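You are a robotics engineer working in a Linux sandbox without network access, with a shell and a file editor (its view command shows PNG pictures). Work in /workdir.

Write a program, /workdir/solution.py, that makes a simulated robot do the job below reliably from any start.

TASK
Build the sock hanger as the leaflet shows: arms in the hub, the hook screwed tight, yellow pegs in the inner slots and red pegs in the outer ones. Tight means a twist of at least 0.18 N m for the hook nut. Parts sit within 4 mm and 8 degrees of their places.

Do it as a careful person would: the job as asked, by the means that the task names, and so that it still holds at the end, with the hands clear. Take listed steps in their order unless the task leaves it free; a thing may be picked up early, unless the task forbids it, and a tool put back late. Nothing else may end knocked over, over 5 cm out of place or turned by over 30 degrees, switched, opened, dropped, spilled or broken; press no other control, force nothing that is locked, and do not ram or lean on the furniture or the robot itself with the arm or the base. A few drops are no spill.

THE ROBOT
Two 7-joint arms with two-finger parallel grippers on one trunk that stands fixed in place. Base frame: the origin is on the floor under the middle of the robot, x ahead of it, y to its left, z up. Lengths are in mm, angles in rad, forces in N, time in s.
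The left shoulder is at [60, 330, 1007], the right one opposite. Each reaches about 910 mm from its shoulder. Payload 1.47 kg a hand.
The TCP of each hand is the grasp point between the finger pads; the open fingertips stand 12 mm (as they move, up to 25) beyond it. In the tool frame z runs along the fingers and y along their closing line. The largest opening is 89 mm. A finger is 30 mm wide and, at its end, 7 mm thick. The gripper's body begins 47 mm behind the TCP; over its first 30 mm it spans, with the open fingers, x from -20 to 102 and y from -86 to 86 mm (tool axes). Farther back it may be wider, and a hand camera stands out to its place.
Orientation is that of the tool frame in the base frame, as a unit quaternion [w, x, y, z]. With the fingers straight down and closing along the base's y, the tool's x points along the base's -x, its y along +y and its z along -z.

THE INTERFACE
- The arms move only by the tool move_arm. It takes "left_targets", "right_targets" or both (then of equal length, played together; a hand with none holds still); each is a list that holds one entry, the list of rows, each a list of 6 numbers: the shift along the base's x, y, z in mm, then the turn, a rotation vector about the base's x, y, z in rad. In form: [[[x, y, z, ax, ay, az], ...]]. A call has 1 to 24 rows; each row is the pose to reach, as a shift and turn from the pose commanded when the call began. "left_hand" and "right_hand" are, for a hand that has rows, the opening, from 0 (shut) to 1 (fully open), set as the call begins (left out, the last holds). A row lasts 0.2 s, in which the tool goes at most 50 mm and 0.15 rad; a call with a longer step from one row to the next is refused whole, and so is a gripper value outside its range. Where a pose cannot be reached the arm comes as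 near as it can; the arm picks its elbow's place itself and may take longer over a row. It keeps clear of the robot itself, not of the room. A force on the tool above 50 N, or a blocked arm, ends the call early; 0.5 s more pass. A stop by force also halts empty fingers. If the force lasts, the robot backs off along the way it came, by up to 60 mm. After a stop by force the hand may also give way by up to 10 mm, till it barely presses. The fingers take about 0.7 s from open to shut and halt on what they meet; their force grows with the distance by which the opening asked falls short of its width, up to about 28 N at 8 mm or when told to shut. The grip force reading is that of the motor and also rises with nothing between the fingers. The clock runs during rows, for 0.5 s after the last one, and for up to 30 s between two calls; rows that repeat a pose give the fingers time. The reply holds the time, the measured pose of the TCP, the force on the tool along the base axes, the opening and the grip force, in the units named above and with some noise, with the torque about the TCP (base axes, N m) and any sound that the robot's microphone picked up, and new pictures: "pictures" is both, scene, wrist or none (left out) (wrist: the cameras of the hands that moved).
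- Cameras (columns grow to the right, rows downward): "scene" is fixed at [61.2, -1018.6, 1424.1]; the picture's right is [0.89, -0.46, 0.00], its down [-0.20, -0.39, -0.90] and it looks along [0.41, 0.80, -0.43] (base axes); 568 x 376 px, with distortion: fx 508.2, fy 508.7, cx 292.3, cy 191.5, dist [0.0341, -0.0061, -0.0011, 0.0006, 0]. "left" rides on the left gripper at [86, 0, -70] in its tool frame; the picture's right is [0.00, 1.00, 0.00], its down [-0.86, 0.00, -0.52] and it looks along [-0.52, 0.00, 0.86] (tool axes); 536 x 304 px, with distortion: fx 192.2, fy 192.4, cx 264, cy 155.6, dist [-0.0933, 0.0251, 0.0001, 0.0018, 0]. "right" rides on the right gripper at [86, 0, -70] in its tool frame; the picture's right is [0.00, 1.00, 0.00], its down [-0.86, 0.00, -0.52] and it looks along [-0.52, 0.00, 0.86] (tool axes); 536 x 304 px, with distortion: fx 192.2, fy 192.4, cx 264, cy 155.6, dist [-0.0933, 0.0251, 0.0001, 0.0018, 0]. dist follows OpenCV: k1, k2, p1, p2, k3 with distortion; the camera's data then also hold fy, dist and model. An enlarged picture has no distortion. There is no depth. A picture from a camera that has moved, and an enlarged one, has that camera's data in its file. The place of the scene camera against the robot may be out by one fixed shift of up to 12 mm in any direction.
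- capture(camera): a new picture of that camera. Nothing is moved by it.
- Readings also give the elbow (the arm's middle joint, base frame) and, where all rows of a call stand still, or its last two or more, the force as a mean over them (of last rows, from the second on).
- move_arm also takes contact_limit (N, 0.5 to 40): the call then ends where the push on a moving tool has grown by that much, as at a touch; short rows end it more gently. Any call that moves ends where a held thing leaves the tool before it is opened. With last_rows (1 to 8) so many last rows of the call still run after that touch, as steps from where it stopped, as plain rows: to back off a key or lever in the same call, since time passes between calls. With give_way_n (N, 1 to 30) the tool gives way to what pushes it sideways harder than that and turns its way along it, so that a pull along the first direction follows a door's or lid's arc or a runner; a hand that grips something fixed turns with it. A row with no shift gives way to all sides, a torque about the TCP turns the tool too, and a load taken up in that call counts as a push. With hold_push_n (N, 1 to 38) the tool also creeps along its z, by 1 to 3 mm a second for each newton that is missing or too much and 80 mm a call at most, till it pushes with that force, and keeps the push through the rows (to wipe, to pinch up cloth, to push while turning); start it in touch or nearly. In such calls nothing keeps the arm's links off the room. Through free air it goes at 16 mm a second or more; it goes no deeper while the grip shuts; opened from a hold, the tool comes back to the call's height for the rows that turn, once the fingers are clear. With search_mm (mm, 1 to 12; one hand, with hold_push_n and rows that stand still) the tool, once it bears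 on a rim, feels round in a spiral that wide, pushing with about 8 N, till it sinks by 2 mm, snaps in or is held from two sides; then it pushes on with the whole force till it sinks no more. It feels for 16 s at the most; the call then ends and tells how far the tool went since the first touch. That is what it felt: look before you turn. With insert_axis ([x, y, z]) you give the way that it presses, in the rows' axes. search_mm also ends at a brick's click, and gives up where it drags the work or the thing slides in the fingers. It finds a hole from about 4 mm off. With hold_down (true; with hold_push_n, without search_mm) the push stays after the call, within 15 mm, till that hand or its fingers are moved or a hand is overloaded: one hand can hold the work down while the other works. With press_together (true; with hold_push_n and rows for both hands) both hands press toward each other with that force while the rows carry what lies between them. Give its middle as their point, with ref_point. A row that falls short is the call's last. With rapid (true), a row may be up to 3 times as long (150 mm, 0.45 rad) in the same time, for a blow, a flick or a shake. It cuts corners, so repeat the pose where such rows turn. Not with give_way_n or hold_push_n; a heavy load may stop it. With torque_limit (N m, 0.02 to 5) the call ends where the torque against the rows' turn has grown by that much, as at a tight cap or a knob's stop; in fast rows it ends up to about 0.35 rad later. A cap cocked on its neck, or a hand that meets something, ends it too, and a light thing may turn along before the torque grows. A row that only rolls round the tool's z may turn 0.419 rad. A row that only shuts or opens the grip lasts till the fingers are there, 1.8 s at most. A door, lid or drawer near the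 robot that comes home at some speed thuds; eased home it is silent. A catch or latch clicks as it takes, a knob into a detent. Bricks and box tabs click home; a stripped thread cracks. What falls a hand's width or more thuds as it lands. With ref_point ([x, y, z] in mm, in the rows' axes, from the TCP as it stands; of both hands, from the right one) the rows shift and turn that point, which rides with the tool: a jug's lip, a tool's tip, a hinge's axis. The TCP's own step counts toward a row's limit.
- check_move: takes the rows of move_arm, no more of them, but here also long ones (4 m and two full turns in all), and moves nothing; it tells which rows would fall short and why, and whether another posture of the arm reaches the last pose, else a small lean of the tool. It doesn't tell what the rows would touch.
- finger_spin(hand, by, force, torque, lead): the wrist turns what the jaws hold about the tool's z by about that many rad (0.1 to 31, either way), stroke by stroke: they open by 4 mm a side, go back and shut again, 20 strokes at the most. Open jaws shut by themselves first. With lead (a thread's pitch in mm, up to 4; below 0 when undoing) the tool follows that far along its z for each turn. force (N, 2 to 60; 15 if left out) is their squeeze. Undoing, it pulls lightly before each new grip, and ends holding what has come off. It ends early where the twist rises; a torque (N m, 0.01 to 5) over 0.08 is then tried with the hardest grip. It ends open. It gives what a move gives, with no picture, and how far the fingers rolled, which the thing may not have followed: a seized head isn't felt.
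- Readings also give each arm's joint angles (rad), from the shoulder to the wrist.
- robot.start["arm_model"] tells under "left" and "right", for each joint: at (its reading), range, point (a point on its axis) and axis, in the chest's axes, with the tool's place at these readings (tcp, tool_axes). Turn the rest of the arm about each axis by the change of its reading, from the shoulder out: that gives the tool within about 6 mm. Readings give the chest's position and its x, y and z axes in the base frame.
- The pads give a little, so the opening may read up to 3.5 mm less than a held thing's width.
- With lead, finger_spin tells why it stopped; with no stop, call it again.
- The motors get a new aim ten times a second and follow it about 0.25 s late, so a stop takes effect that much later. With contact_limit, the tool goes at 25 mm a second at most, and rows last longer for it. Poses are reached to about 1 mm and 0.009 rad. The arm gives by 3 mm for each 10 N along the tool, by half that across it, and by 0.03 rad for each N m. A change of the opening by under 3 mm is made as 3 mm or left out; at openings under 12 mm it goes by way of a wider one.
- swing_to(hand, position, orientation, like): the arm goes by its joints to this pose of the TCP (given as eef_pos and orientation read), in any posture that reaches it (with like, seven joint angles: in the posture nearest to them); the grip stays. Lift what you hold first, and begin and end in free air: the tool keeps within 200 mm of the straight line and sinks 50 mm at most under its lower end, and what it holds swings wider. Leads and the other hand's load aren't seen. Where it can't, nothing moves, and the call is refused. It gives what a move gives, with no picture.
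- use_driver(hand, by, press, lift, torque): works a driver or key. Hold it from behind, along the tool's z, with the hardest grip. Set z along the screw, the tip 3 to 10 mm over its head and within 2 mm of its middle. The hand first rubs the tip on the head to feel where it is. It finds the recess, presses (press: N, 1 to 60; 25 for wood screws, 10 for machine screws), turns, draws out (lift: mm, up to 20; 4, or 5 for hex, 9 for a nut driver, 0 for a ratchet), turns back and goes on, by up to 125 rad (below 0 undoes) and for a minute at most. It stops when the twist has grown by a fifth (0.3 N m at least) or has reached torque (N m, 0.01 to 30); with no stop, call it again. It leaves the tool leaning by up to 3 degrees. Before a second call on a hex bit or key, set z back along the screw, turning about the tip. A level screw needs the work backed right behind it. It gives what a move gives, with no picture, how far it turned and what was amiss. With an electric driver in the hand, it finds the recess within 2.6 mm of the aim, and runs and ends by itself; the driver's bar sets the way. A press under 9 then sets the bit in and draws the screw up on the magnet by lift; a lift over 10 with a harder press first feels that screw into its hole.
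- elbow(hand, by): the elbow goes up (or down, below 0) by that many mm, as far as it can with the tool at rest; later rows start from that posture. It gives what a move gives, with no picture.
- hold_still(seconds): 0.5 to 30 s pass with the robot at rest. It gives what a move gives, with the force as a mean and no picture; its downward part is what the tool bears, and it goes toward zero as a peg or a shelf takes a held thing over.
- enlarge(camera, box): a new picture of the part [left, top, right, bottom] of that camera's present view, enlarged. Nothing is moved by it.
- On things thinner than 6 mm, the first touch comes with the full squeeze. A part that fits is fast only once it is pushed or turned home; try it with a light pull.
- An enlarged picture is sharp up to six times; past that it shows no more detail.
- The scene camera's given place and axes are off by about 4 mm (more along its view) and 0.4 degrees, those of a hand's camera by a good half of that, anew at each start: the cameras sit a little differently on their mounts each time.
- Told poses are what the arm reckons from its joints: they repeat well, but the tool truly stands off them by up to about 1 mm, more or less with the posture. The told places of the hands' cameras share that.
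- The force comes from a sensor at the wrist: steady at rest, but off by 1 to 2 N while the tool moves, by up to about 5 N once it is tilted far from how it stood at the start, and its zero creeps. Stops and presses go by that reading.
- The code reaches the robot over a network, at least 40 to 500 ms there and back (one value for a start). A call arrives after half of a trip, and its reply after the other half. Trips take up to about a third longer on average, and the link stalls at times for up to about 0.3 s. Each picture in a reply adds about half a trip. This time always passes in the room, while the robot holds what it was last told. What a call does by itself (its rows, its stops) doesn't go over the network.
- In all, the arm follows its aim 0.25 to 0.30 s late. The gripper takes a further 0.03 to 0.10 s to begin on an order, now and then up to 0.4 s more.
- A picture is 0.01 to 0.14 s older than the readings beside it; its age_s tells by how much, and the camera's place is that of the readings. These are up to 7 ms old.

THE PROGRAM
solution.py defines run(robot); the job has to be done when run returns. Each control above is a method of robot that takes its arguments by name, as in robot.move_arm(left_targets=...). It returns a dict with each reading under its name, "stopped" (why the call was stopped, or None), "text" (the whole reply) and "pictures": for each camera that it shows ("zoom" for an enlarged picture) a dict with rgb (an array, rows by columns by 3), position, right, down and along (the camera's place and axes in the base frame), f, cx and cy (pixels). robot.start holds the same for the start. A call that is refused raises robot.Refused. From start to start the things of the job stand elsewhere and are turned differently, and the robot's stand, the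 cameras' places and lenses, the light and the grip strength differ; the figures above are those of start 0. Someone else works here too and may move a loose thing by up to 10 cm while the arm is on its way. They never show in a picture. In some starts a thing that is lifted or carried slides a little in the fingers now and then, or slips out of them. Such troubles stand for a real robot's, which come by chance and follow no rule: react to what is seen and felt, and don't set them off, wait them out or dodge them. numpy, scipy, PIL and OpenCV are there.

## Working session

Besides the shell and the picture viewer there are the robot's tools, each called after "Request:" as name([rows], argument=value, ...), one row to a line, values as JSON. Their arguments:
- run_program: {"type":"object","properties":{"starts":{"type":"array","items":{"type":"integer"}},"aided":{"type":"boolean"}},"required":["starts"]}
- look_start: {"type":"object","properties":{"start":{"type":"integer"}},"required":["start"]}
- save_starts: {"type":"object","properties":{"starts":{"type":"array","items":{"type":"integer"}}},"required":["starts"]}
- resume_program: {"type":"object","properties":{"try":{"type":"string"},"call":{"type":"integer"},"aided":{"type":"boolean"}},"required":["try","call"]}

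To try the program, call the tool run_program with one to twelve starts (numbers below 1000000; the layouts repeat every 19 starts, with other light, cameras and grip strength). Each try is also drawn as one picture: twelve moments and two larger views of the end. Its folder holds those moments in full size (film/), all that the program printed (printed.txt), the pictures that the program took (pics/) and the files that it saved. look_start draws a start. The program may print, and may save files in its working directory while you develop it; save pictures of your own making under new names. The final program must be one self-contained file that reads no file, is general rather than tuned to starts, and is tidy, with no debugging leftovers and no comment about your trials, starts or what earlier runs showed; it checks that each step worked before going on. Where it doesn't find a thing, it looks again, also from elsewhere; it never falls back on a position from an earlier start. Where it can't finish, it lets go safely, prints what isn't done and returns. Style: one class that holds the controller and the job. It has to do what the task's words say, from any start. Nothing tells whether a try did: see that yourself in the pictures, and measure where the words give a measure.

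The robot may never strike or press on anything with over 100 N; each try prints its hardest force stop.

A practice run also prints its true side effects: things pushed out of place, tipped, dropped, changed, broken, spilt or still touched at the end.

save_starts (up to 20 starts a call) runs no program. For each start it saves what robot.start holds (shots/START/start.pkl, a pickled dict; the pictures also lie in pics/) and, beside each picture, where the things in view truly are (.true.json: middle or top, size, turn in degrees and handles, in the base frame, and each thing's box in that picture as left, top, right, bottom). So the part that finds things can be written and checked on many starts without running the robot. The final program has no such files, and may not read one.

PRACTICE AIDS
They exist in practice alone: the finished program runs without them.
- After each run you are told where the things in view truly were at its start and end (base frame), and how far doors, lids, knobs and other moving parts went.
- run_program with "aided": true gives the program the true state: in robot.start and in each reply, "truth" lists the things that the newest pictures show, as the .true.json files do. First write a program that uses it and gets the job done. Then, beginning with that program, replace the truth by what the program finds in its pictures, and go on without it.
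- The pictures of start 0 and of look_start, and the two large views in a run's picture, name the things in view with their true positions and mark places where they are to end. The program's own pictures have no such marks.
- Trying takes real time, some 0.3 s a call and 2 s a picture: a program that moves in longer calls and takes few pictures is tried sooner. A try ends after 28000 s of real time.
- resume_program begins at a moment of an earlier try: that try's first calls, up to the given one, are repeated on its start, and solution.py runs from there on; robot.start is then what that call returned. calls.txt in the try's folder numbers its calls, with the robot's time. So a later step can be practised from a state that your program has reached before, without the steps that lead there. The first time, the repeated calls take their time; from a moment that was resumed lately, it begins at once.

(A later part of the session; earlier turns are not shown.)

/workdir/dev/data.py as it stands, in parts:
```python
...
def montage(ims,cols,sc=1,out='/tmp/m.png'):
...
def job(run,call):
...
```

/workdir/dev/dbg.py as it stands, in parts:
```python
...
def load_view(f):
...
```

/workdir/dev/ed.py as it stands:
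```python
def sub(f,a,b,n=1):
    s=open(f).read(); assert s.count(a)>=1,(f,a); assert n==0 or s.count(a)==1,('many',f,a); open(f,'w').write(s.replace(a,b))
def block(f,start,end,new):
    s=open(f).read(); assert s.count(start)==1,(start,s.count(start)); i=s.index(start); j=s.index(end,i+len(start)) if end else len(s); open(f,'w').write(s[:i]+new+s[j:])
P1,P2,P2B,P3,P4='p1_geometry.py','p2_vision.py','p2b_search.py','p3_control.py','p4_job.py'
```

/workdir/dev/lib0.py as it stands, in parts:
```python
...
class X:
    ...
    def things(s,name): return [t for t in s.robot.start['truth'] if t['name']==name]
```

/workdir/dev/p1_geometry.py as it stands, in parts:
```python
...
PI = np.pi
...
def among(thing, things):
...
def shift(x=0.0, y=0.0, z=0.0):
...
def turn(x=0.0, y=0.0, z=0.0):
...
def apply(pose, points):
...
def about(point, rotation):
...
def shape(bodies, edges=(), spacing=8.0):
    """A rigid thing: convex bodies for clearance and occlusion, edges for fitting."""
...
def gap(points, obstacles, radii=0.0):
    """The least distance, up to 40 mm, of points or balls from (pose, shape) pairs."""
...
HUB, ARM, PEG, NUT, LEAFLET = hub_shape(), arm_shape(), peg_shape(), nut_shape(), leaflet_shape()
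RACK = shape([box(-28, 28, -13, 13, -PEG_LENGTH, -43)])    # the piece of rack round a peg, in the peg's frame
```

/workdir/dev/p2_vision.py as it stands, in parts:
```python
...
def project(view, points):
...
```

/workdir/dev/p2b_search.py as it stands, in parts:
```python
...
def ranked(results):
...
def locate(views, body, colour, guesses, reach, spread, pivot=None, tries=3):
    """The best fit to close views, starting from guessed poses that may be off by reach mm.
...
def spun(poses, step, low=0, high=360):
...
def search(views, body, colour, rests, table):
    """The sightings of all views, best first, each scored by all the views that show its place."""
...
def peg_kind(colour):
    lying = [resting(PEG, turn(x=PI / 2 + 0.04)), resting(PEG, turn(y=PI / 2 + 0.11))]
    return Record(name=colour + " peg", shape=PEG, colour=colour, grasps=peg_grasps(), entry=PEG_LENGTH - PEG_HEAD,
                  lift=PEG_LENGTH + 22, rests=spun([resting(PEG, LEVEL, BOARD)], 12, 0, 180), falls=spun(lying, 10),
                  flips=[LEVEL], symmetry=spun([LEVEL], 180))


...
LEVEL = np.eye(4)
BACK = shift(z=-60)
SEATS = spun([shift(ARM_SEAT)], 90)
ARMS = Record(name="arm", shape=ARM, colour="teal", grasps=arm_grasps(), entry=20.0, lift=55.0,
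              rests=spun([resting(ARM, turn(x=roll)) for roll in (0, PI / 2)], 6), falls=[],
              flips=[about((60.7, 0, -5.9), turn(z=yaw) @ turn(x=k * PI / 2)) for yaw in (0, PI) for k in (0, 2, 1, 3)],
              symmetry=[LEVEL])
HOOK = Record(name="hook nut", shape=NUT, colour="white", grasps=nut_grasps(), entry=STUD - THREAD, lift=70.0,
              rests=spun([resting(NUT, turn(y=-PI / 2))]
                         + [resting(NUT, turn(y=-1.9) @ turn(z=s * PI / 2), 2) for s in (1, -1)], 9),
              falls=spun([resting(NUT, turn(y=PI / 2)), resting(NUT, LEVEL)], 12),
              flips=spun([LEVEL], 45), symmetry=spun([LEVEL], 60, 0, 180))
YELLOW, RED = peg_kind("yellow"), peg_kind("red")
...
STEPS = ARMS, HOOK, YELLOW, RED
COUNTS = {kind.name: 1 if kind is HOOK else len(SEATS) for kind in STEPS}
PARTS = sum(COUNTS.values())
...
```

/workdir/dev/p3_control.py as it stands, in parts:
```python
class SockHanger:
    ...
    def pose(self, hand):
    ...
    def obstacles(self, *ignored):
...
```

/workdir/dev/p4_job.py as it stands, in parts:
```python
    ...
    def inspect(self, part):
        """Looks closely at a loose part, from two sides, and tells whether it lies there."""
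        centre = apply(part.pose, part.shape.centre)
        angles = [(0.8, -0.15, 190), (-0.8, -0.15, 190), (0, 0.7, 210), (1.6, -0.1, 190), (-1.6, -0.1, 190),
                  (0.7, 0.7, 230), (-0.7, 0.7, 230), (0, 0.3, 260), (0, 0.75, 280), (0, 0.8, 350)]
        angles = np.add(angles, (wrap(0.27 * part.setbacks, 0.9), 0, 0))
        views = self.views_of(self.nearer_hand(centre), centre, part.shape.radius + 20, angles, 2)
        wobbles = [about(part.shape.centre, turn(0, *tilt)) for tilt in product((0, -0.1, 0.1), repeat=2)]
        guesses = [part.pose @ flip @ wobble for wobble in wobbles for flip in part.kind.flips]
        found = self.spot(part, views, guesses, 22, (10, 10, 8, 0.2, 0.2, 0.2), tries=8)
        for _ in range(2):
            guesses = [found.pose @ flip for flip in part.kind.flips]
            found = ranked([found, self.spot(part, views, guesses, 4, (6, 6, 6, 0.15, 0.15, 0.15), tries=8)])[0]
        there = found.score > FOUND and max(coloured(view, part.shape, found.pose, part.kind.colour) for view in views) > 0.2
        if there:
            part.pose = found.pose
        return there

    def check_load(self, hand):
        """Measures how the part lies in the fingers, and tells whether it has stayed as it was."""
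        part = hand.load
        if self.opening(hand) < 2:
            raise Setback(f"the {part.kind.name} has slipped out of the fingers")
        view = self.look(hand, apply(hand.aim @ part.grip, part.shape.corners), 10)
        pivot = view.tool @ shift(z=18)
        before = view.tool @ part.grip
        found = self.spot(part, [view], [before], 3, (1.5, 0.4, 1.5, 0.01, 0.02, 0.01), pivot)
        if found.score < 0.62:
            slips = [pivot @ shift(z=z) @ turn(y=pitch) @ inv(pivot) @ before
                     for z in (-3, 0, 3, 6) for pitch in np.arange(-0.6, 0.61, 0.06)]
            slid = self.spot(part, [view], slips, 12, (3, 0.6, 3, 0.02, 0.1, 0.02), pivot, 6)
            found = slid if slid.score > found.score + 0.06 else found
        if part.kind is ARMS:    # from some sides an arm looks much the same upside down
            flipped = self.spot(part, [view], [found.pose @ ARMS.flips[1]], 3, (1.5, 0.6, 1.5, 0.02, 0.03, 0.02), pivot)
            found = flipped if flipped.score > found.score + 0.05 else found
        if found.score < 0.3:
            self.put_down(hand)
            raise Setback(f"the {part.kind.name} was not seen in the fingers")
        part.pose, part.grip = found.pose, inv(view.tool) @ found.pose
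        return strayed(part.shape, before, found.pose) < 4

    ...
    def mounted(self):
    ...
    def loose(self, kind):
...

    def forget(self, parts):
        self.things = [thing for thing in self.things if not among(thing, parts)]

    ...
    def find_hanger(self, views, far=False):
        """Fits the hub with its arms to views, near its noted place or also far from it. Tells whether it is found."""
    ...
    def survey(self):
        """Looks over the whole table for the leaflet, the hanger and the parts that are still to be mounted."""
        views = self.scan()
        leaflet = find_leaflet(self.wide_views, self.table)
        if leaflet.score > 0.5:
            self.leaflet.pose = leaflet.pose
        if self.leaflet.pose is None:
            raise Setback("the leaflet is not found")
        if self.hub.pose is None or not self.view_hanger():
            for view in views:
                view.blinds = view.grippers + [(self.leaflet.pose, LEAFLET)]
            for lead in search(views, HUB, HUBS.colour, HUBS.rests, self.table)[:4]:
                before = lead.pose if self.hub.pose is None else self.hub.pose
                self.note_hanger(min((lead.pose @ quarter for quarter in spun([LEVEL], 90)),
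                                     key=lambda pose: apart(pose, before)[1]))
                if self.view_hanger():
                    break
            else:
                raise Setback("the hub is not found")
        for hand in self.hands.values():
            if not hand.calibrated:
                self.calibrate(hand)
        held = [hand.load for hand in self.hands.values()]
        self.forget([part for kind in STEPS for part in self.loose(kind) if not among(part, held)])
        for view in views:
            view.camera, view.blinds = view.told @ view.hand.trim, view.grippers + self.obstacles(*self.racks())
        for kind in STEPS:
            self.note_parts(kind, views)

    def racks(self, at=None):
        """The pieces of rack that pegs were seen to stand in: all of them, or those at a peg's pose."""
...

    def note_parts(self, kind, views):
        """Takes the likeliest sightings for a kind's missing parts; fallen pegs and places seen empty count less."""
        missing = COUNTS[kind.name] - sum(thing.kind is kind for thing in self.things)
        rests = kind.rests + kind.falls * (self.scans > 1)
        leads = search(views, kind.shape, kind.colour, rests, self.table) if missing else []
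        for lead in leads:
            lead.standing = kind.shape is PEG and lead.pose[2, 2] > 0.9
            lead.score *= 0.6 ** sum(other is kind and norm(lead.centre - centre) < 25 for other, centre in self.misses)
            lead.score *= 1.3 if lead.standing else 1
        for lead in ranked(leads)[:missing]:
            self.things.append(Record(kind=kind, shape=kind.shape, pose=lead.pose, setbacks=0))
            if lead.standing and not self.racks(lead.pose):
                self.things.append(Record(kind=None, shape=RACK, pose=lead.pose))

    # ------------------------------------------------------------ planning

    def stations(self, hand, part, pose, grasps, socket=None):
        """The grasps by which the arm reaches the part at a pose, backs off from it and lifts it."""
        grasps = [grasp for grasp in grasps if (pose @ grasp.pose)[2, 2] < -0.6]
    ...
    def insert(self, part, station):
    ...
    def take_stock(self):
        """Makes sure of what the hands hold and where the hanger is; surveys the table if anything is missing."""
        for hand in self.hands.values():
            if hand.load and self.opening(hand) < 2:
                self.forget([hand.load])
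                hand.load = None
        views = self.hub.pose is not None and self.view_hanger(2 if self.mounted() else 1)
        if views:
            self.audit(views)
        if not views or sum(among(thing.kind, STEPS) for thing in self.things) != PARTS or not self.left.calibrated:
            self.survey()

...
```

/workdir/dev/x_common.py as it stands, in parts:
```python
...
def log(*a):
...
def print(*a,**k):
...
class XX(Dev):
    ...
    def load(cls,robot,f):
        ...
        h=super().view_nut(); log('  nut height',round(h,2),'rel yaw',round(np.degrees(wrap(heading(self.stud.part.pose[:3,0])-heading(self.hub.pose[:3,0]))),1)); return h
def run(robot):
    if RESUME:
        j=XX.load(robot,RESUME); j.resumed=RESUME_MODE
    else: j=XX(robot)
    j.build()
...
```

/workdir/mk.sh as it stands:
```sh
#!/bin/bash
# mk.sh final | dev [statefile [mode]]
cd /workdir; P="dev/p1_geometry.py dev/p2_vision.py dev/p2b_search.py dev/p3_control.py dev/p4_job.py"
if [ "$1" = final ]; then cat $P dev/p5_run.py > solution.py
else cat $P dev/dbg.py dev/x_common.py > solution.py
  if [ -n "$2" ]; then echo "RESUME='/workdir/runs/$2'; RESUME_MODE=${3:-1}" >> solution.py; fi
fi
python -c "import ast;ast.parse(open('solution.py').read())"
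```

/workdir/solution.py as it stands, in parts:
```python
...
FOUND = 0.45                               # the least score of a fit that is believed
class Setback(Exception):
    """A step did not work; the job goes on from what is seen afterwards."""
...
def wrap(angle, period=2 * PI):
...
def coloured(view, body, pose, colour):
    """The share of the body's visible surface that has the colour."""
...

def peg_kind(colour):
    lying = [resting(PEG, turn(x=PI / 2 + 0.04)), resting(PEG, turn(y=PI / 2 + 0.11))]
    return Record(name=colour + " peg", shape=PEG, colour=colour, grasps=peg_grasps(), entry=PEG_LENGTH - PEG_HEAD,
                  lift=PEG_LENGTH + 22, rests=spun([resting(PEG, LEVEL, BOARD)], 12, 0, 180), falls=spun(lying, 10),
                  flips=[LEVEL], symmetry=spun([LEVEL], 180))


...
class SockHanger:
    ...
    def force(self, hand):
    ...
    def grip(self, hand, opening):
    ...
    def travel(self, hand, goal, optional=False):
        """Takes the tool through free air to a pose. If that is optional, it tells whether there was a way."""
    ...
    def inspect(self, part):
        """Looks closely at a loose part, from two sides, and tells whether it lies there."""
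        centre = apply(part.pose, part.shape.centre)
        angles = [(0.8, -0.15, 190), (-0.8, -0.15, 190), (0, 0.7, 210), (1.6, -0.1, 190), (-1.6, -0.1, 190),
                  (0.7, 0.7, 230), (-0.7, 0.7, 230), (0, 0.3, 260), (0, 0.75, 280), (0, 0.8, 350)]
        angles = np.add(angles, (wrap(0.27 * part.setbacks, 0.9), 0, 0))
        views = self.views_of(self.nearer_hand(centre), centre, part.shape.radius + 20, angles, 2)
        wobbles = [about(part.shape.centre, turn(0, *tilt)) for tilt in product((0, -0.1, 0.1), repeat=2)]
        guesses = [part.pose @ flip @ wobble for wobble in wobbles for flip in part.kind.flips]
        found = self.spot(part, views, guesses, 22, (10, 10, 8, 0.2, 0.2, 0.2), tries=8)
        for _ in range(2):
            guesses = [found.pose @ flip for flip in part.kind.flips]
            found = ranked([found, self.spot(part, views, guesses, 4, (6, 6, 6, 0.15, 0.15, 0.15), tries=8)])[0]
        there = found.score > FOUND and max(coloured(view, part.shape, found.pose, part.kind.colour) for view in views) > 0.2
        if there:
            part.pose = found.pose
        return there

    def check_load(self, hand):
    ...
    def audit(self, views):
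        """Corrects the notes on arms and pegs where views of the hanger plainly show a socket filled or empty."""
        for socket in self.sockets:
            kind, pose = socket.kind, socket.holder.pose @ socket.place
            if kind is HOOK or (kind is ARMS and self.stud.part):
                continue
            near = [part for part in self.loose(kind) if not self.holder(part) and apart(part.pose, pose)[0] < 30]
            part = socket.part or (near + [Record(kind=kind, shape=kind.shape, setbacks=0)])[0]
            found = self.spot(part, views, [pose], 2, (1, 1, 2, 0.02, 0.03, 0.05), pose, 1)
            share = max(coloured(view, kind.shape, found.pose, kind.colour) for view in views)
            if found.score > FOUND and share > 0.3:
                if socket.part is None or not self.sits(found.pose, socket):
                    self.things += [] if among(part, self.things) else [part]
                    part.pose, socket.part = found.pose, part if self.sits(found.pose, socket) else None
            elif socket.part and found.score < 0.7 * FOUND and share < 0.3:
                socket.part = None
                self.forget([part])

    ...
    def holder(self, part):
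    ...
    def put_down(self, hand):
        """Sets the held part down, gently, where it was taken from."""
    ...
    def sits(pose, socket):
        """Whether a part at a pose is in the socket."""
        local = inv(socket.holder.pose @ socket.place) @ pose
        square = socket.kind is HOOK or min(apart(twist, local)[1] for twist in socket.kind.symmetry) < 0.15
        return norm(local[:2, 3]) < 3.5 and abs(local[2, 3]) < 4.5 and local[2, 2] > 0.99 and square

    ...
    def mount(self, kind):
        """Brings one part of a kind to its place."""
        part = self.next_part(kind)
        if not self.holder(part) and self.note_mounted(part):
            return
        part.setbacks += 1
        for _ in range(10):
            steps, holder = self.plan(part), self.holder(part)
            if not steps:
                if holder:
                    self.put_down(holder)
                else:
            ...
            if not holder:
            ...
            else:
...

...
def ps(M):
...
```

View /tmp/m.png

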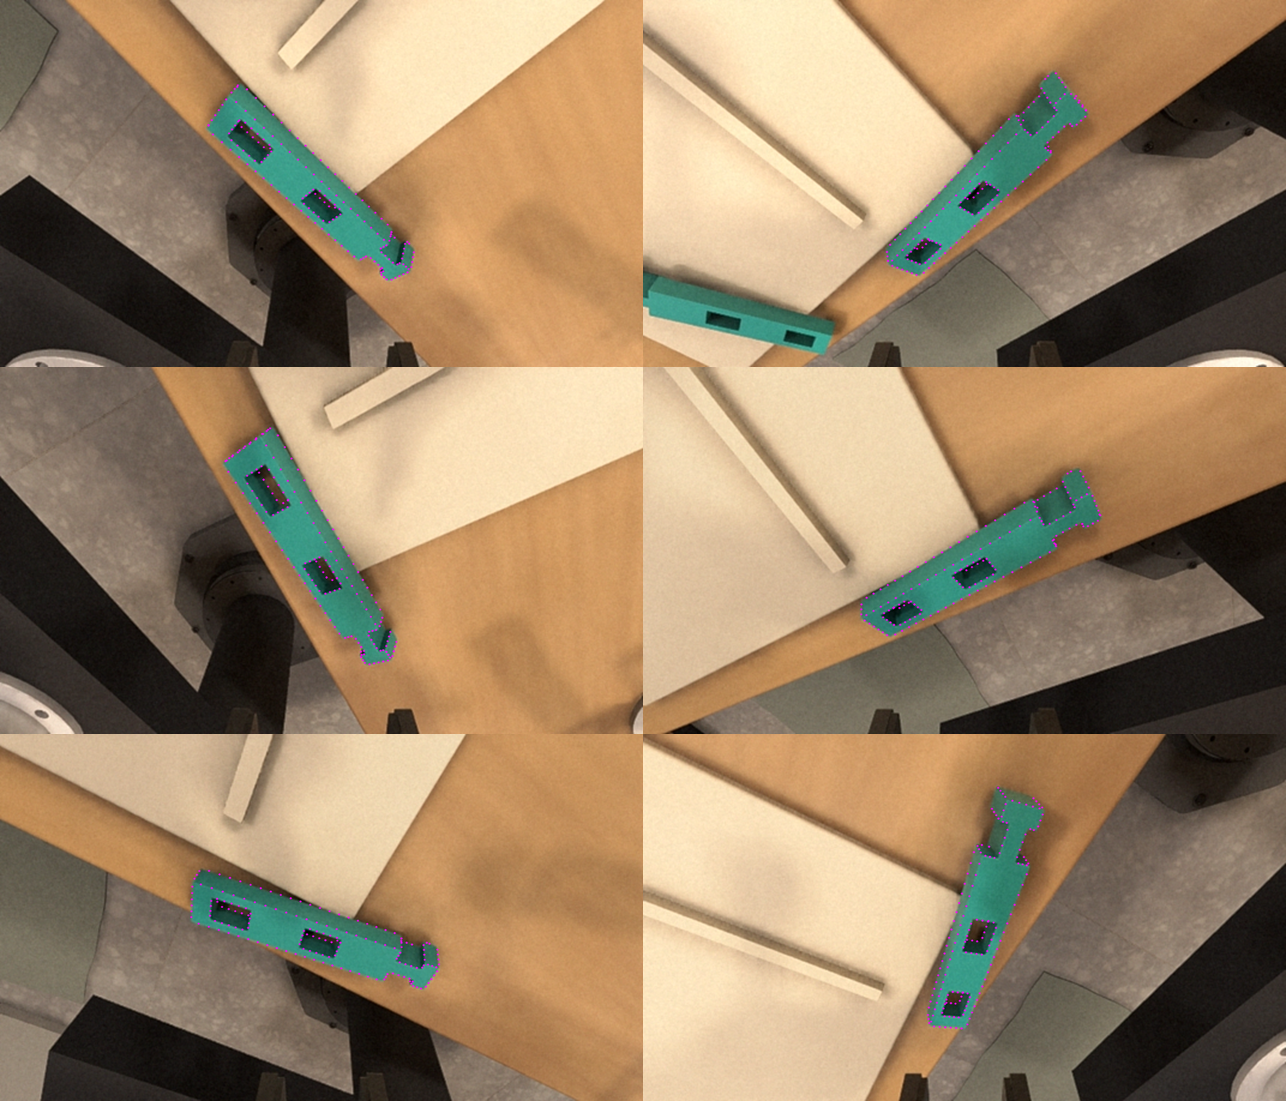

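```bash
cd /workdir/runs && cat > /tmp/st.py <<'EOF'
import re,glob,sys,collections,numpy as np
S=collections.defaultdict(list)
for f in sorted(glob.glob('/workdir/runs/0[2-9][0-9]_start*/log.txt')+glob.glob('/workdir/runs/019_start*/log.txt')):
    last={}
    for l in open(f):
        m=re.match(r'\s+loc (\S+) (\S+) v\[(.*?)\] s=(\S+) n=(\d+) d=\[(.*?)\] \[(.*?)\]',l)
        if m:
            who,col,v,s,n,d,r=m.groups()
            key=(who,col,v) if who in('inspect','check_load') else (who,col,v,len(last))
            if float(s)>last.get(key,(0,))[0]: last[key]=(float(s),f.split('/')[-2][4:],v,[float(x) for x in d.split()])
    for k,x in last.items(): S[k[:2]].append(x)
for k in sorted(S):
    a=sorted(S[k]); s=np.array([x[0] for x in a])
    print(k,len(a),np.percentile(s,[2,10,50]).round(2),' '.join(f"{x[0]:.2f}:{x[1][5:]}v{x[2].split(',')[0]}" for x in a[:9] if k[0]!='audit'))
for col in('teal','yellow','red'):
    z=np.array([x[3][2] for x in S[('audit',col)] if x[0]>0.45]); print(col,np.sort(z)[:8],np.sort(z)[-5:], np.sort([x[0] for x in S[('audit',col)] if x[0]>0.3])[:10])
EOF
python /tmp/st.py
```

```text
('audit', 'red') 88 [0.43 0.65 0.76] 
('audit', 'teal') 356 [0.07 0.11 0.9 ] 
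('audit', 'yellow') 88 [0.61 0.68 0.74] 
('calibrate', 'white') 37 [0.71 0.75 0.86] 0.70:36v20 0.72:24v20 0.73:29v20 0.74:23v20 0.75:22v38 0.75:35v20 0.77:21v20 0.77:29v14 0.78:38v20
('check_load', 'red') 207 [0.64 0.68 0.77] 0.63:38v158 0.63:38v167 0.64:24v153 0.64:38v156 0.64:38v157 0.65:22v202 0.65:29v154 0.66:22v201 0.66:24v155
('check_load', 'teal') 423 [0.55 0.58 0.77] 0.53:23v397 0.54:23v415 0.54:23v417 0.54:23v419 0.55:23v267 0.55:23v393 0.55:23v398 0.55:23v400 0.55:23v402
('check_load', 'white') 85 [0.62 0.65 0.76] 0.54:21v74 0.60:21v75 0.63:24v91 0.63:24v95 0.64:29v78 0.64:29v82 0.64:35v113 0.64:38v87 0.65:29v77
('check_load', 'yellow') 209 [0.63 0.69 0.79] 0.59:25v126 0.59:25v130 0.62:22v146 0.62:29v97 0.63:22v157 0.63:25v127 0.63:25v128 0.63:27v129 0.63:37v129
('confirm', 'red') 68 [0.73 0.8  0.89] 0.70:29v170 0.73:24v159 0.73:24v170 0.78:24v182 0.80:25v191 0.80:28v144 0.80:29v182 0.80:38v162 0.81:22v228
('confirm', 'teal') 75 [0.52 0.84 0.91] 0.49:23v239 0.50:23v141 0.54:35v82 0.55:23v190 0.70:38v63 0.71:24v41 0.82:29v37 0.84:23v36 0.84:29v59
('confirm', 'white') 17 [0.66 0.68 0.74] 0.66:38v91 0.67:29v87 0.69:28v84 0.71:30v108 0.71:35v118 0.72:24v99 0.72:34v91 0.72:37v86 0.74:25v94
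('confirm', 'yellow') 68 [0.79 0.83 0.88] 0.69:24v115 0.79:24v137 0.79:29v137 0.80:24v126 0.81:38v107 0.82:22v151 0.82:29v103 0.83:22v162 0.83:26v102
('inspect', 'red') 69 [0.55 0.6  0.77] 0.33:30v158 0.54:24v171 0.57:36v182 0.58:22v196 0.58:24v149 0.59:22v207 0.59:22v218 0.60:24v160 0.63:36v193
('inspect', 'teal') 84 [0.39 0.59 0.89] 0.22:36v45 0.39:22v45 0.39:23v59 0.42:22v59 0.50:22v75 0.50:24v27 0.52:35v68 0.55:35v63 0.58:35v48
('inspect', 'white') 54 [0.31 0.73 0.82] 0.15:30v77 0.31:36v101 0.37:36v86 0.69:24v79 0.71:21v70 0.72:26v70 0.74:22v125 0.74:31v69 0.74:35v104
('inspect', 'yellow') 69 [0.6  0.65 0.77] 0.57:22v141 0.60:22v174 0.60:24v105 0.60:24v116 0.62:22v152 0.63:24v138 0.64:22v163 0.65:24v127 0.65:29v115
('seize', 'red') 136 [0.53 0.6  0.79] 0.51:22v188 0.52:22v221 0.52:24v163 0.53:31v147 0.54:24v162 0.55:22v199 0.56:22v210 0.56:24v152 0.56:24v174
('seize', 'teal') 201 [0.26 0.41 0.85] 0.24:23v451 0.24:33v48 0.25:23v444 0.25:23v461 0.26:23v457 0.27:23v448 0.27:23v466 0.28:23v465 0.31:23v450
('seize', 'white') 86 [0.61 0.68 0.8 ] 0.10:30v74 0.61:24v90 0.61:29v79 0.64:30v100 0.65:29v76 0.66:29v80 0.66:36v125 0.67:21v73 0.67:24v89
('seize', 'yellow') 136 [0.6  0.68 0.8 ] 0.50:22v144 0.55:22v177 0.59:26v93 0.60:37v128 0.62:22v143 0.63:35v138 0.64:28v93 0.65:27v117 0.66:26v92
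('sight', 'None') 832 [0.61 0.71 0.8 ] 0.48:38v172 0.53:24v75 0.55:24v181 0.55:24v97 0.57:24v123 0.57:24v180 0.57:24v96 0.57:29v146 0.58:24v112
('sight', 'teal') 410 [0.76 0.84 0.9 ] 0.64:24v123 0.66:38v172 0.69:29v180 0.70:29v146 0.72:24v124 0.72:24v125 0.73:35v198 0.75:35v132 0.76:24v181
('view_hanger', 'None') 191 [0.59 0.76 0.86] 0.07:22v18 0.58:29v183 0.58:29v185 0.59:29v191 0.59:29v193 0.60:29v189 0.63:30v217 0.69:23v486 0.70:24v194
('view_nut', 'white') 34 [0.61 0.66 0.71] 0.60:29v91 0.61:29v88 0.61:30v112 0.66:21v88 0.67:30v109 0.67:34v92 0.67:34v95 0.67:38v92 0.68:35v119
teal [-6.7 -6.7 -6.3 -6.2 -6.1 -5.  -2.9 -2.3] [2.9 3.  3.1 3.1 3.2] [0.38 0.72 0.73 0.74 0.76 0.76 0.78 0.79 0.79 0.79]
yellow [-1.8 -1.5 -1.5 -1.3 -1.3 -1.2 -1.2 -1.2] [1.6 1.7 1.7 2.1 2.2] [0.61 0.61 0.61 0.64 0.64 0.64 0.66 0.67 0.68 0.68]
red [-1.2 -1.1 -1.  -1.  -0.9 -0.8 -0.6 -0.6] [2.3 2.3 2.4 2.5 5.3] [0.38 0.43 0.43 0.49 0.62 0.62 0.63 0.63 0.63 0.66]
```

```bash
cd /workdir/dev && python - <<'EOF'
from data import *
L=[('019_start24',171),('019_start24',172),('022_start36',182),('022_start36',183),('019_start22',196),('019_start22',188),('019_start24',163),('020_start31',147),('022_start38',172),('022_start36',45),('022_start36',86),('022_start36',101)]
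montage([Image.open(f'../runs/{r}/o{n:03d}.jpg') for r,n in L],3,.4)
EOF
grep SURVEY ../runs/022_start36/log.txt | cut -c1-420
```

```text
SURVEY 18s table 740.6 [('hub', 627, 261, 799), ('arm', 654, 542, 755), ('arm', 588, 490, 755), ('arm', 671, 632, 755), ('arm', 587, 582, 756), ('hoo', 718, 45, 771), ('yel', 562, -82, 785), ('yel', 487, -32, 785), ('yel', 561, 22, 785), ('yel', 486, 23, 785), ('red', 560, 74, 785), ('red', 562, -30, 785), ('red', 485, 72, 785), ('red', 487, -83, 785)]
SURVEY 24s table 740.6 [('hub', 627, 261, 799), ('arm', 565, 666, 755), ('arm', 670, 632, 755), ('hoo', 544, 80, 771), ('yel', 561, -81, 785), ('yel', 560, 21, 785), ('yel', 485, 23, 785), ('yel', 487, -32, 785), ('red', 488, -82, 785), ('red', 559, 74, 785), ('red', 484, 73, 785), ('red', 561, -31, 785)]
SURVEY 21s table 740.6 [('hub', 627, 261, 799), ('hoo', 548, -83, 771), ('yel', 560, 22, 785), ('yel', 487, -32, 785), ('yel', 562, -82, 785), ('yel', 485, 21, 785), ('red', 561, -29, 785), ('red', 560, 76, 785), ('red', 485, 73, 785), ('red', 488, -83, 785)]
SURVEY 29s table 740.6 [('hub', 627, 261, 799), ('hoo', 717, 45, 771), ('yel', 563, -81, 785), ('yel', 486, -31, 785), ('yel', 560, 18, 785), ('yel', 485, 20, 785), ('red', 560, 74, 785), ('red', 562, -30, 785), ('red', 485, 74, 785), ('red', 487, -82, 785)]
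```

View /tmp/m.png

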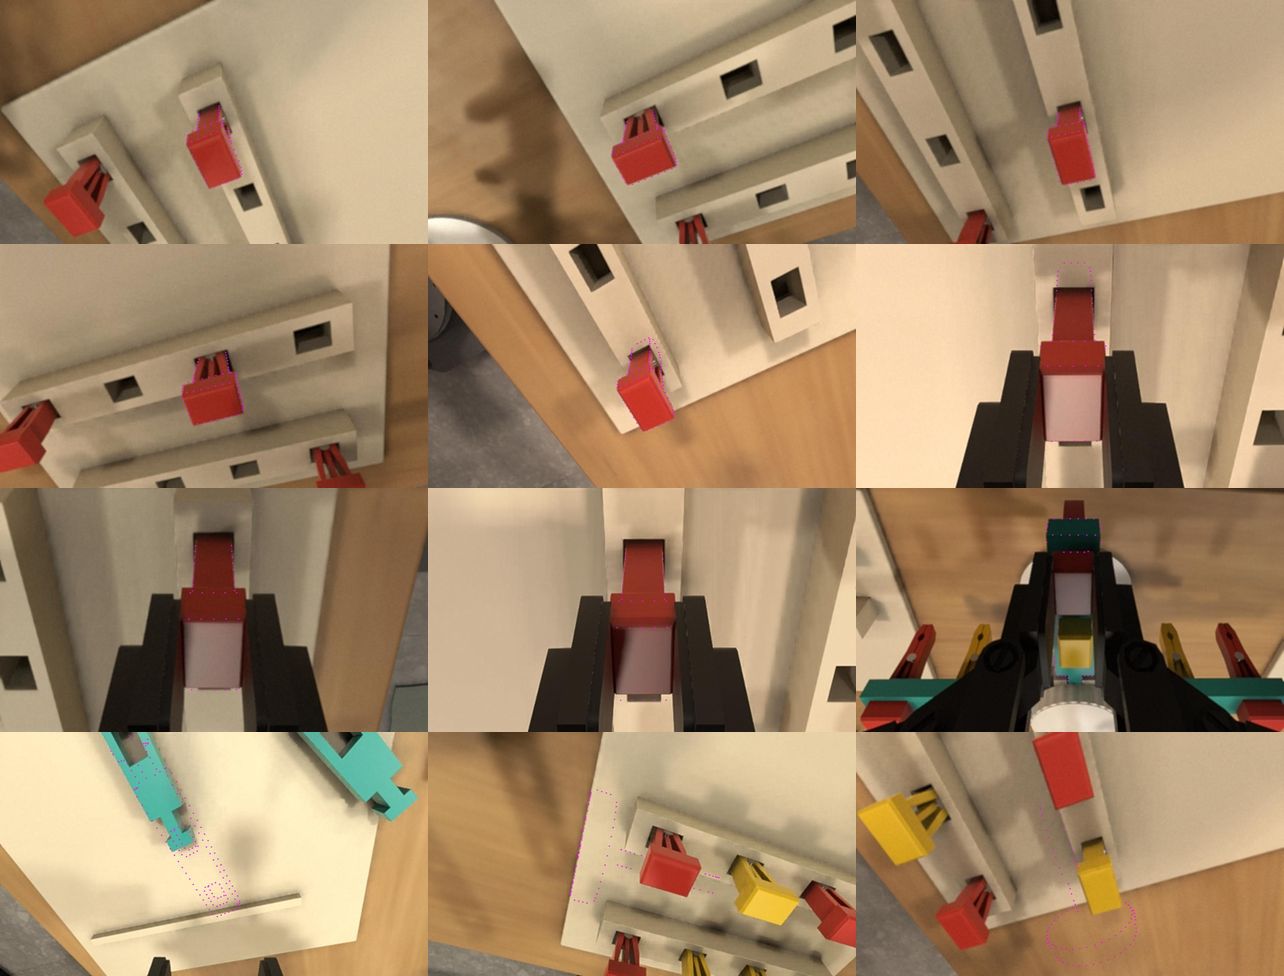

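```bash
cd /workdir/dev && cat > /tmp/e2.py <<'EOF'
from ed import *
sub(P2B, '''              flips=[about((60.7, 0, -5.9), turn(z=yaw) @ turn(x=k * PI / 2)) for yaw in (0, PI) for k in (0, 2, 1, 3)],
''', '''              flips=[about((71.5, 0, -5.9), turn(z=yaw) @ turn(x=k * PI / 8)) for yaw in (0, PI) for k in range(16)],
''')
sub(P2B, '''SEATS = spun''', '''UPSIDE_DOWN = about((0, 0, -5.9), turn(x=PI))
SEATS = spun''')
sub(P2B, "flips=[LEVEL], symmetry=spun([LEVEL], 180))", "flips=spun([LEVEL, about(PEG.centre, turn(x=PI))], 30, 0, 180), symmetry=spun([LEVEL], 180))")
sub(P4, "found = self.spot(part, views, guesses, 22, (10, 10, 8, 0.2, 0.2, 0.2), tries=8)", "found = self.spot(part, views, guesses, 30, (10, 10, 8, 0.2, 0.2, 0.2), tries=24)")
sub(P4, "[found.pose @ ARMS.flips[1]]", "[found.pose @ UPSIDE_DOWN]")
sub(P4, '''        self.forget([part for kind in STEPS for part in self.loose(kind) if not among(part, held)])
        for view in views:
            view.camera, view.blinds = view.told @ view.hand.trim, view.grippers + self.obstacles(*self.racks())
        for kind in STEPS:
            self.note_parts(kind, views)
''', '''        kinds = [kind for kind in (ARMS, YELLOW, RED, HOOK) if self.missing(kind)]
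        self.forget([part for kind in kinds for part in self.loose(kind) if not among(part, held)])
        for view in views:
            view.camera = view.told @ view.hand.trim
            view.blinds = view.grippers + [(thing.pose, thing.shape) for thing in [self.leaflet, self.hub] + self.mounted()]
        for kind in kinds:
            self.note_parts(kind, views)
''')
block(P4, "    def note_parts(self, kind, views):", "    # ------------------------------------------------------------ planning", '''    def note_parts(self, kind, views):
        """Notes the likeliest sightings as the missing parts of a kind."""
        def stands(lead):
            return kind.shape is PEG and lead.pose[2, 2] > 0.9

        def merit(lead):
            doubts = sum(other is kind and norm(lead.centre - centre) < 25 for other, centre in self.misses)
            doubts += gap(apply(lead.pose, kind.shape.skin), self.obstacles(*self.racks())) < -2.5
            return lead.score * 0.6 ** doubts * (1.3 if stands(lead) else 1)

        leads = search(views, kind.shape, kind.colour, kind.rests + kind.falls * (self.scans > 1), self.table)
        while leads and self.missing(kind):
            lead = leads.pop(np.argmax([merit(lead) for lead in leads]))
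            self.things.append(Record(kind=kind, shape=kind.shape, pose=lead.pose, setbacks=0))
            if stands(lead) and not self.racks(lead.pose):
                self.things.append(Record(kind=None, shape=RACK, pose=lead.pose))

''')
sub(P4, '''    def forget(self, parts):''', '''    def missing(self, kind):
        return COUNTS[kind.name] > sum(thing.kind is kind for thing in self.things)

    def forget(self, parts):''')
sub(P4, "if not views or sum(among(thing.kind, STEPS) for thing in self.things) != PARTS or not self.left.calibrated:",
        "if not views or any(map(self.missing, STEPS)) or not all(hand.calibrated for hand in self.hands.values()):")
EOF
PYTHONPATH=. python /tmp/e2.py; grep -n "len(parts) == len" p4_job.py
cat > /tmp/t3.py <<'EOF'
import sys,re,os; sys.path.insert(0,'/workdir/dev')
from data import *
# replay every inspect of the given runs with the new search
def center_pose(j,kind,vs):
    best=None
    for p in j.loose(kind):
        e=sum(norm(project(v,apply(p.pose,p.shape.centre))-v.size/2)/v.size[1] for v in vs)
        if best is None or e<best[0]: best=(e,p)
    return best[1]
KC={'teal':ARMS,'white':HOOK,'yellow':YELLOW,'red':RED}
for run in sys.argv[1:]:
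    R=f'/workdir/runs/{run}/'; call=None; seen={}; order=[]
    for l in open(R+'log.txt'):
        m=re.match(r'STEP call (\d+)',l)
        if m: call=int(m[1])
        m=re.match(r'\s+loc inspect (\S+) v\[(.*?)\] s=(\S+)',l)
        if m:
            k=(call,m[1],m[2]); seen[k]=max(seen.get(k,0),float(m[3]))
    out=[]
    for (call,col,vn),old in list(seen.items())[:24]:
        j=job(run,call); vs=[load_view(R+f'v{int(n):03d}.pkl') for n in vn.split(',')]
        for v in vs: v.grippers=list(v.blinds)
        part=center_pose(j,KC[col],vs); j.views_of=lambda *a:vs
        sc=[]; sp=j.spot
        def spot(*a,**k):
            r=sp(*a,**k); sc.append(r.score); return r
        j.spot=spot; t=time.time(); ok=j.inspect(part)
        out.append(f"{col[0]}{vn.split(',')[0]}:{old:.2f}>{max(sc):.2f}{'' if ok else 'X'}"+('' if col in('teal','white') or part.pose[2,2]>.98 else f'!tilt{part.pose[2,2]:.2f}'))
    print(run,' '.join(out),f'{time.time()-t:.1f}s',flush=True)
EOF
grep -n "grippers" dbg.py | cut -c1-80; (python /tmp/t3.py 022_start33 022_start35 022_start36 020_start30 > /tmp/a.txt 2>&1 &  python /tmp/t3.py 019_start22 019_start24 022_start38 020_start31 > /tmp/b.txt 2>&1; wait); cat /tmp/a.txt /tmp/b.txt
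```

```text
580:        if part is None and len(parts) == len(self.empty(kind)):
7:    return dict(rgb=(v.rgb*255+.5).astype(np.uint8), f=v.f, cx=v.middle[0], cy
022_start33 t23:0.94>0.94 t34:0.95>0.95 t45:0.92>0.92 t51:0.94>0.94 t62:0.62>0.62X t79:0.93>0.93 w92:0.86>0.86 y112:0.82>0.82 y123:0.80>0.80 y134:0.86>0.86 y145:0.87>0.87 r156:0.79>0.79 r167:0.73>0.73 r178:0.80>0.85 r189:0.80>0.80 1.3s
022_start35 t26:0.90>0.90 t37:0.85>0.85 t48:0.58>0.85 t52:0.91>0.91 t63:0.55>0.87 t68:0.52>0.88 t87:0.92>0.92 w104:0.74>0.74 y124:0.79>0.79 y135:0.79>0.79 y146:0.71>0.71 y157:0.77>0.77 r168:0.81>0.81 r179:0.83>0.83 r190:0.84>0.84 r201:0.78>0.78 1.2s
022_start36 t23:0.86>0.86 t34:0.85>0.86 t45:0.22>0.23X t62:0.93>0.93 t73:0.90>0.90 w86:0.37>0.36X w101:0.31>0.31X w118:0.79>0.79 y138:0.69>0.69 y149:0.83>0.83 y160:0.69>0.69 y171:0.83>0.83 r182:0.57>0.57 r193:0.63>0.63 r204:0.78>0.78 r215:0.77>0.77 1.3s
020_start30 t26:0.83>0.83 t37:0.88>0.88 t48:0.84>0.84 t59:0.86>0.86 w72:0.83>0.83 w77:0.15>0.16X w94:0.75>0.75 y114:0.87>0.87 y125:0.81>0.81 y136:0.71>0.71 y147:0.82>0.82 r158:0.33>0.46X!tilt-0.11 r173:0.85>0.85 r184:0.86>0.86 r195:0.85>0.85 r206:0.81>0.81 1.4s
019_start22 t45:0.39>0.92 t59:0.42>0.90 t75:0.50>0.92 t86:0.88>0.88 t98:0.91>0.91 t109:0.92>0.93 w120:0.76>0.76 w125:0.74>0.74 y141:0.57>0.59 y152:0.62>0.64 y163:0.64>0.66 y174:0.60>0.61 r185:0.64>0.66 r196:0.58>0.60 r207:0.59>0.59 r218:0.59>0.60 1.1s
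019_start24 t27:0.50>0.92 t42:0.91>0.91 t53:0.80>0.80 t68:0.91>0.91 w79:0.69>0.69 y105:0.60>0.61 y116:0.60>0.61 y127:0.65>0.65 y138:0.63>0.64 r149:0.58>0.59 r160:0.60>0.61 r171:0.54>0.60 r183:0.67>0.68 1.3s
022_start38 t27:0.86>0.86 t38:0.83>0.83 t49:0.82>0.82 t64:0.81>0.81 w77:0.77>0.77 y97:0.68>0.68 y108:0.73>0.73 y119:0.72>0.72 y130:0.71>0.71 r141:0.72>0.72 r152:0.67>0.67 r163:0.70>0.70 r175:0.70>0.70 1.3s
020_start31 t23:0.89>0.89 t34:0.91>0.91 t45:0.89>0.89 t56:0.90>0.90 w69:0.74>0.74 y89:0.81>0.81 y100:0.85>0.85 y111:0.85>0.85 y122:0.70>0.70 r133:0.85>0.85 r144:0.77>0.77 r155:0.69>0.69 r166:0.75>0.75 1.5s
```

```bash
cd /workdir/dev && cat > /tmp/t4.py <<'EOF'
import sys,re,os; sys.path.insert(0,'/workdir/dev')
from data import *
def tool_guess(g): return g
for run,ns,gp in (('022_start35',(75,76,77,78,94,95,96,97),(102,0,15)),('022_start35',(91,92),(52,0,15)),('022_start33',(56,57),(52,0,15)),('022_start38',(60,61),(102,0,15))):
    R=f'/workdir/runs/{run}/'
    for n in ns:
        v=load_view(R+f'v{n:03d}.pkl'); best=[]
        gs=[g for g in ARMS.grasps if norm(g.pose[:3,3]-gp)<1.5 and g.pose[2,2]<-.99]
        pivot=v.tool@shift(z=18)
        r=ranked(locate([v],ARM,'teal',[v.tool@inv(g.pose)],3,(1.5,.6,1.5,.02,.03,.02),pivot) for g in gs)[0]
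        a=locate([v],ARM,'teal',[r.pose@UPSIDE_DOWN],3,(1.5,.6,1.5,.02,.03,.02),pivot)
        out=[]
        for base in (r.pose,r.pose@UPSIDE_DOWN):
            G=[base]+[pivot@shift(x=x,z=z)@turn(y=p)@inv(pivot)@base for x in(-2,0,2) for z in (-3,0,3) for p in(-.04,0,.04)]
            b=locate([v],ARM,'teal',G,3,(1.5,.6,1.5,.02,.03,.02),pivot,12); out.append(round(float(b.score),2))
        print(run,n,'asis %.2f flip %.2f'%(r.score,a.score),out)
EOF
python /tmp/t4.py
```

```text
022_start35 75 asis 0.65 flip 0.71 [0.67, 0.71]
022_start35 76 asis 0.67 flip 0.73 [0.7, 0.73]
022_start35 77 asis 0.69 flip 0.68 [0.72, 0.69]
022_start35 78 asis 0.70 flip 0.69 [0.71, 0.69]
022_start35 94 asis 0.67 flip 0.59 [0.69, 0.6]
022_start35 95 asis 0.69 flip 0.59 [0.69, 0.6]
022_start35 96 asis 0.79 flip 0.70 [0.8, 0.71]
022_start35 97 asis 0.81 flip 0.69 [0.82, 0.7]
022_start35 91 asis 0.70 flip 0.82 [0.71, 0.82]
022_start35 92 asis 0.67 flip 0.73 [0.67, 0.73]
022_start33 56 asis 0.44 flip 0.58 [0.88, 0.78]
022_start33 57 asis 0.44 flip 0.61 [0.89, 0.78]
022_start38 60 asis 0.25 flip 0.30 [0.3, 0.3]
022_start38 61 asis 0.30 flip 0.28 [0.34, 0.32]
```

```bash
cd /workdir/dev && cat > /tmp/t5.py <<'EOF'
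import sys,re,os; sys.path.insert(0,'/workdir/dev')
from data import *
for R in sorted(glob.glob('/workdir/runs/02[02]_start*/'))+['/workdir/runs/019_start23/']:
    run=R.split('/')[-2]; call=None; done=0; out=[]
    for l in open(R+'log.txt'):
        m=re.match(r'(STEP|STOCK) call (\d+)',l)
        if m: call=int(m[2]); fresh=True
        m=re.match(r'\s+loc audit teal v\[(.*?)\]',l)
        if m and fresh and done<3:
            fresh=False; done+=1
            j=job(run,call); vs=[load_view(R+f'v{int(n):03d}.pkl') for n in m[1].split(',')]
            for v in vs: v.grippers=list(v.blinds)
            j.find_hanger(vs)
            for s in j.sockets[:4]:
                if s.part:
                    pose=j.hub.pose@s.place
                    a,b=(j.spot(s.part,vs,[g],2,(1,1,2,.02,.03,.05),pose,1).score for g in (pose,pose@shift(z=-8.1)@UPSIDE_DOWN))
                    out.append(f'{a-b:.2f}')
            out.append('|')
    print(run,' '.join(out))
EOF
python /tmp/t5.py
```

```text
020_start27 0.03 0.04 0.06 0.03 | 0.03 0.06 0.07 0.03 | 0.02 0.05 0.07 0.03 |
020_start28 0.04 0.07 0.07 0.03 |
020_start29 0.07 0.04 0.04 0.05 |
020_start30 0.05 0.05 0.04 0.04 | 0.04 0.04 0.04 0.04 | 0.05 0.05 0.04 0.05 |
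020_start31 0.05 0.05 0.07 0.06 |
020_start32 0.06 0.05 0.04 0.07 |
022_start33 0.07 0.06 | 0.05 0.06 0.06 | 0.02 0.03 0.06 0.02 |
022_start34 0.07 0.07 0.04 0.04 | 0.06 0.06 0.05 0.04 |
022_start35 0.06 0.07 | 0.05 0.06 0.05 | 0.06 0.05 0.05 -0.01 |
022_start36 0.07 0.05 | 0.07 0.05 0.05 0.05 | 0.07 0.06 0.05 0.05 |
022_start37 0.03 0.04 0.06 0.05 |
022_start38 0.06 0.05 0.06 0.07 |
019_start23 0.05 0.04 0.06 | 0.03 0.04 0.02 | 0.03 0.04 0.02 |
```

```bash
cd /workdir/dev && python - <<'EOF'
s=open('/tmp/t5.py').read()
s=s.replace("a,b=(j.spot(s.part,vs,[g],2,(1,1,2,.02,.03,.05),pose,1).score for g in (pose,pose@shift(z=-8.1)@UPSIDE_DOWN))","r=j.spot(s.part,vs,[pose,pose@shift(z=-8)],2,(1,1,4,.02,.03,.05),pose,2); loc=inv(pose)@r.pose")
s=s.replace("out.append(f'{a-b:.2f}')","out.append(f'{loc[2,3]:.1f}/{apply(loc,(30,0,0))[2]:.1f}')")
open('/tmp/t5.py','w').write(s)
EOF
python /tmp/t5.py
```

```text
020_start27 2.5/1.1 0.9/-0.1 0.7/-0.3 2.3/0.9 | 2.2/0.9 0.7/-0.3 0.4/-0.6 1.9/0.6 | 1.8/0.6 0.4/-0.6 0.0/-0.9 1.4/0.2 |
020_start28 0.8/-0.3 0.5/-0.5 0.2/-0.8 1.6/0.3 |
020_start29 0.4/-0.5 -0.1/-0.9 -1.6/-2.5 0.1/-0.7 |
020_start30 1.4/0.2 -0.5/-1.4 0.8/-0.2 0.6/-0.2 | -0.2/-1.1 -1.8/-2.6 -0.1/-0.9 -0.3/-1.1 | 0.0/-1.0 -2.2/-3.0 -0.4/-1.1 -0.4/-1.2 |
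020_start31 2.5/1.3 0.4/-0.7 0.4/-0.7 0.7/-0.3 |
020_start32 -0.2/-1.3 -0.4/-1.3 -1.5/-2.2 0.4/-0.6 |
022_start33 0.7/-0.3 0.4/-0.6 | 1.1/0.1 0.1/-0.8 -0.0/-1.1 | 1.8/0.6 1.2/0.2 0.6/-0.5 2.3/0.9 |
022_start34 0.6/-0.4 0.1/-0.8 -1.2/-2.2 1.7/0.5 | 0.6/-0.3 0.2/-0.8 -0.9/-1.7 1.9/0.6 |
022_start35 -1.2/-2.0 -0.7/-1.6 | -1.2/-2.0 -1.4/-2.1 -2.4/-3.2 | -0.6/-1.4 0.9/-0.1 -1.3/-2.2 -5.7/-7.1 |
022_start36 0.7/-0.3 -0.3/-1.3 | -0.1/-0.9 -0.2/-1.2 -1.5/-2.3 0.8/-0.4 | -0.5/-1.3 0.4/-0.6 -2.2/-2.9 0.9/-0.2 |
022_start37 1.2/0.1 0.7/-0.4 -0.3/-1.3 0.8/-0.3 |
022_start38 0.5/-0.6 -1.4/-2.2 -1.1/-1.7 0.2/-0.9 |
019_start23 0.6/-0.5 -0.4/-1.3 0.8/-0.3 | 1.5/0.3 0.4/-0.6 1.1/0.1 | 1.7/0.4 0.4/-0.7 1.3/0.2 |
```

```bash
cd /workdir/dev && cat > /tmp/e3.py <<'EOF'
from ed import *
sub(P4, "angles = np.add(angles, (wrap(0.27 * part.setbacks, 0.9), 0, 0))", "angles = np.add(angles, (wrap(0.27 * (part.setbacks + len(self.misses)), 0.9), 0, 0))")
sub(P4, '''        there = found.score > FOUND and max(coloured(view, part.shape, found.pose, part.kind.colour) for view in views) > 0.2
        if there:
            part.pose = found.pose
        return there
''', '''        share = max(coloured(view, part.shape, found.pose, part.kind.colour) for view in views)
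        there = found.score > FOUND + (0 if stands(part.shape, found.pose) else 0.1) and share > 0.2
        if there:
            part.pose = found.pose
        return there
''')
sub(P4, '''        def stands(lead):
            return kind.shape is PEG and lead.pose[2, 2] > 0.9

''', '')
sub(P4, "(1.3 if stands(lead) else 1)", "(1.3 if stands(kind.shape, lead.pose) else 1)")
sub(P4, "if stands(lead) and not", "if stands(kind.shape, lead.pose) and not")
sub(P2B, '''def peg_kind(colour):''', '''def stands(body, pose):
    """Whether it is a peg that stands upright, as in its rack."""
    return body is PEG and pose[2, 2] > 0.9


def peg_kind(colour):''')
sub(P4, "found = self.spot(part, views, [pose], 2, (1, 1, 2, 0.02, 0.03, 0.05), pose, 1)", "found = self.spot(part, views, [pose], 2, (1, 1, 4 if kind is ARMS else 2, 0.02, 0.03, 0.05), pose, 1)")
sub(P4, "abs(local[2, 3]) < 4.5", "abs(local[2, 3]) < 4")
sub(P4, '''        part.setbacks += 1
        for _ in range(10):
''', '''        part.setbacks += 1
        if self.holder(part) and part.setbacks % 3 == 0:
            self.put_down(self.holder(part))
            raise Setback(f"the {kind.name} has to be taken afresh")
        for _ in range(10):
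''')
sub('x_common.py', "def run(robot):", '''    def drop(self,hand,where):
        if not INJECT or not hand.load: return
        rng=self.__dict__.setdefault('rng',np.random.default_rng(int(abs(self.hub.pose[0,3])*10)))
        if self.__dict__.setdefault('drops',0)>=INJECT[1] or rng.random()>INJECT[0]: return
        self.drops+=1
        if where=='way':
            goal=hand.aim.copy(); goal[:2,3]+=rng.uniform(.3,.8)*(self.hub.pose[:2,3]-goal[:2,3]); goal[2,3]=max(goal[2,3],self.table+215)
            if not self.travel(hand,goal,optional=True): return
        log('PRINT INJECTED DROP',hand.load.kind.name,where,ps(hand.load.pose))
        self.grip(hand,60); self.grip(hand,0)
    def take(self,part,station):
        super().take(part,station); self.drop(station.hand,'source'); self.drop(station.hand,'way')
    def enters(self,hand,pose):
        part=hand.load; ok=super().enters(hand,pose); log('  enters',ok,'dz',round((part.pose-pose)[2,3],1),self.force(hand)); return ok
INJECT=None
def run(robot):''')
EOF
PYTHONPATH=. python /tmp/e3.py; cd ..; ./mk.sh dev; echo "INJECT=(0.13,3)" >> solution.py; cd runs; grep -h "loc check_load" 02*/log.txt 019*/log.txt | awk '{ if (match($0,/d=\[[^]]*\] \[[^]]*\]/)) { s=substr($0,RSTART+3,RLENGTH-4); gsub(/[][]/," ",s); n=split(s,a," "); m=0; for(i=1;i<=n;i++) if (a[i]*a[i]>m) m=a[i]*a[i]; if (m>12) print } }' | cut -c1-120 | head -20; grep -h "stop " 02*/log.txt 019*/log.txt | sed 's/.*hand): //' | sort | uniq -c
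```

```text
    loc check_load yellow v[131] s=0.76 n=53 d=[ 5.   0.2 -1.3] [0.5 0.2 0.1]
    loc check_load red v[176] s=0.81 n=53 d=[ 5.7  0.1 -1.4] [ 0.  -0.4 -0. ]
    loc check_load yellow v[101] s=0.76 n=54 d=[-0.3  5.7 -1. ] [-0.9 -0.6 -0.2]
    loc check_load red v[168] s=0.77 n=54 d=[6.4 0.4 0.6] [-0.2 -0.1 -0.2]
    loc check_load teal v[449] s=0.66 n=35 d=[-0.2 -3.2 -5.3] [-2.9 -0.1 -0.2]
    loc check_load teal v[460] s=0.57 n=36 d=[-0.2 -3.6 -5.3] [-2.9 -0.1 -0.5]
    loc check_load teal v[467] s=0.75 n=43 d=[-1.8 -5.9  4.6] [ 1.7 -0.1 -0.2]
    loc check_load yellow v[109] s=0.75 n=53 d=[0.3 3.8 1.2] [-0.2  0.2  0. ]
    loc check_load white v[82] s=0.36 n=77 d=[ 4.5 -1.5 -2.1] [ 0.2  0.1 -0.6]
    loc check_load white v[82] s=0.81 n=90 d=[-0.7  0.2 -8.2] [ 0.5  1.6 -0.2]
    loc check_load yellow v[130] s=0.59 n=44 d=[ 1.3  4.2 -0.6] [ 1.4 -0.3  0.3]
    loc check_load yellow v[96] s=0.87 n=48 d=[-1.1  4.5  0.2] [0.8 0.1 0. ]
     19 the force on the tool changed by as much as was asked; the commanded
    213 the force on the tool changed by as much as was asked; the commanded 
     27 the force on the tool changed by as much as was asked; the commanded p
     10 the torque grew by the amount asked; the commanded pose is now the me
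      5 the torque grew by the amount asked; the commanded pose is now the mea
```

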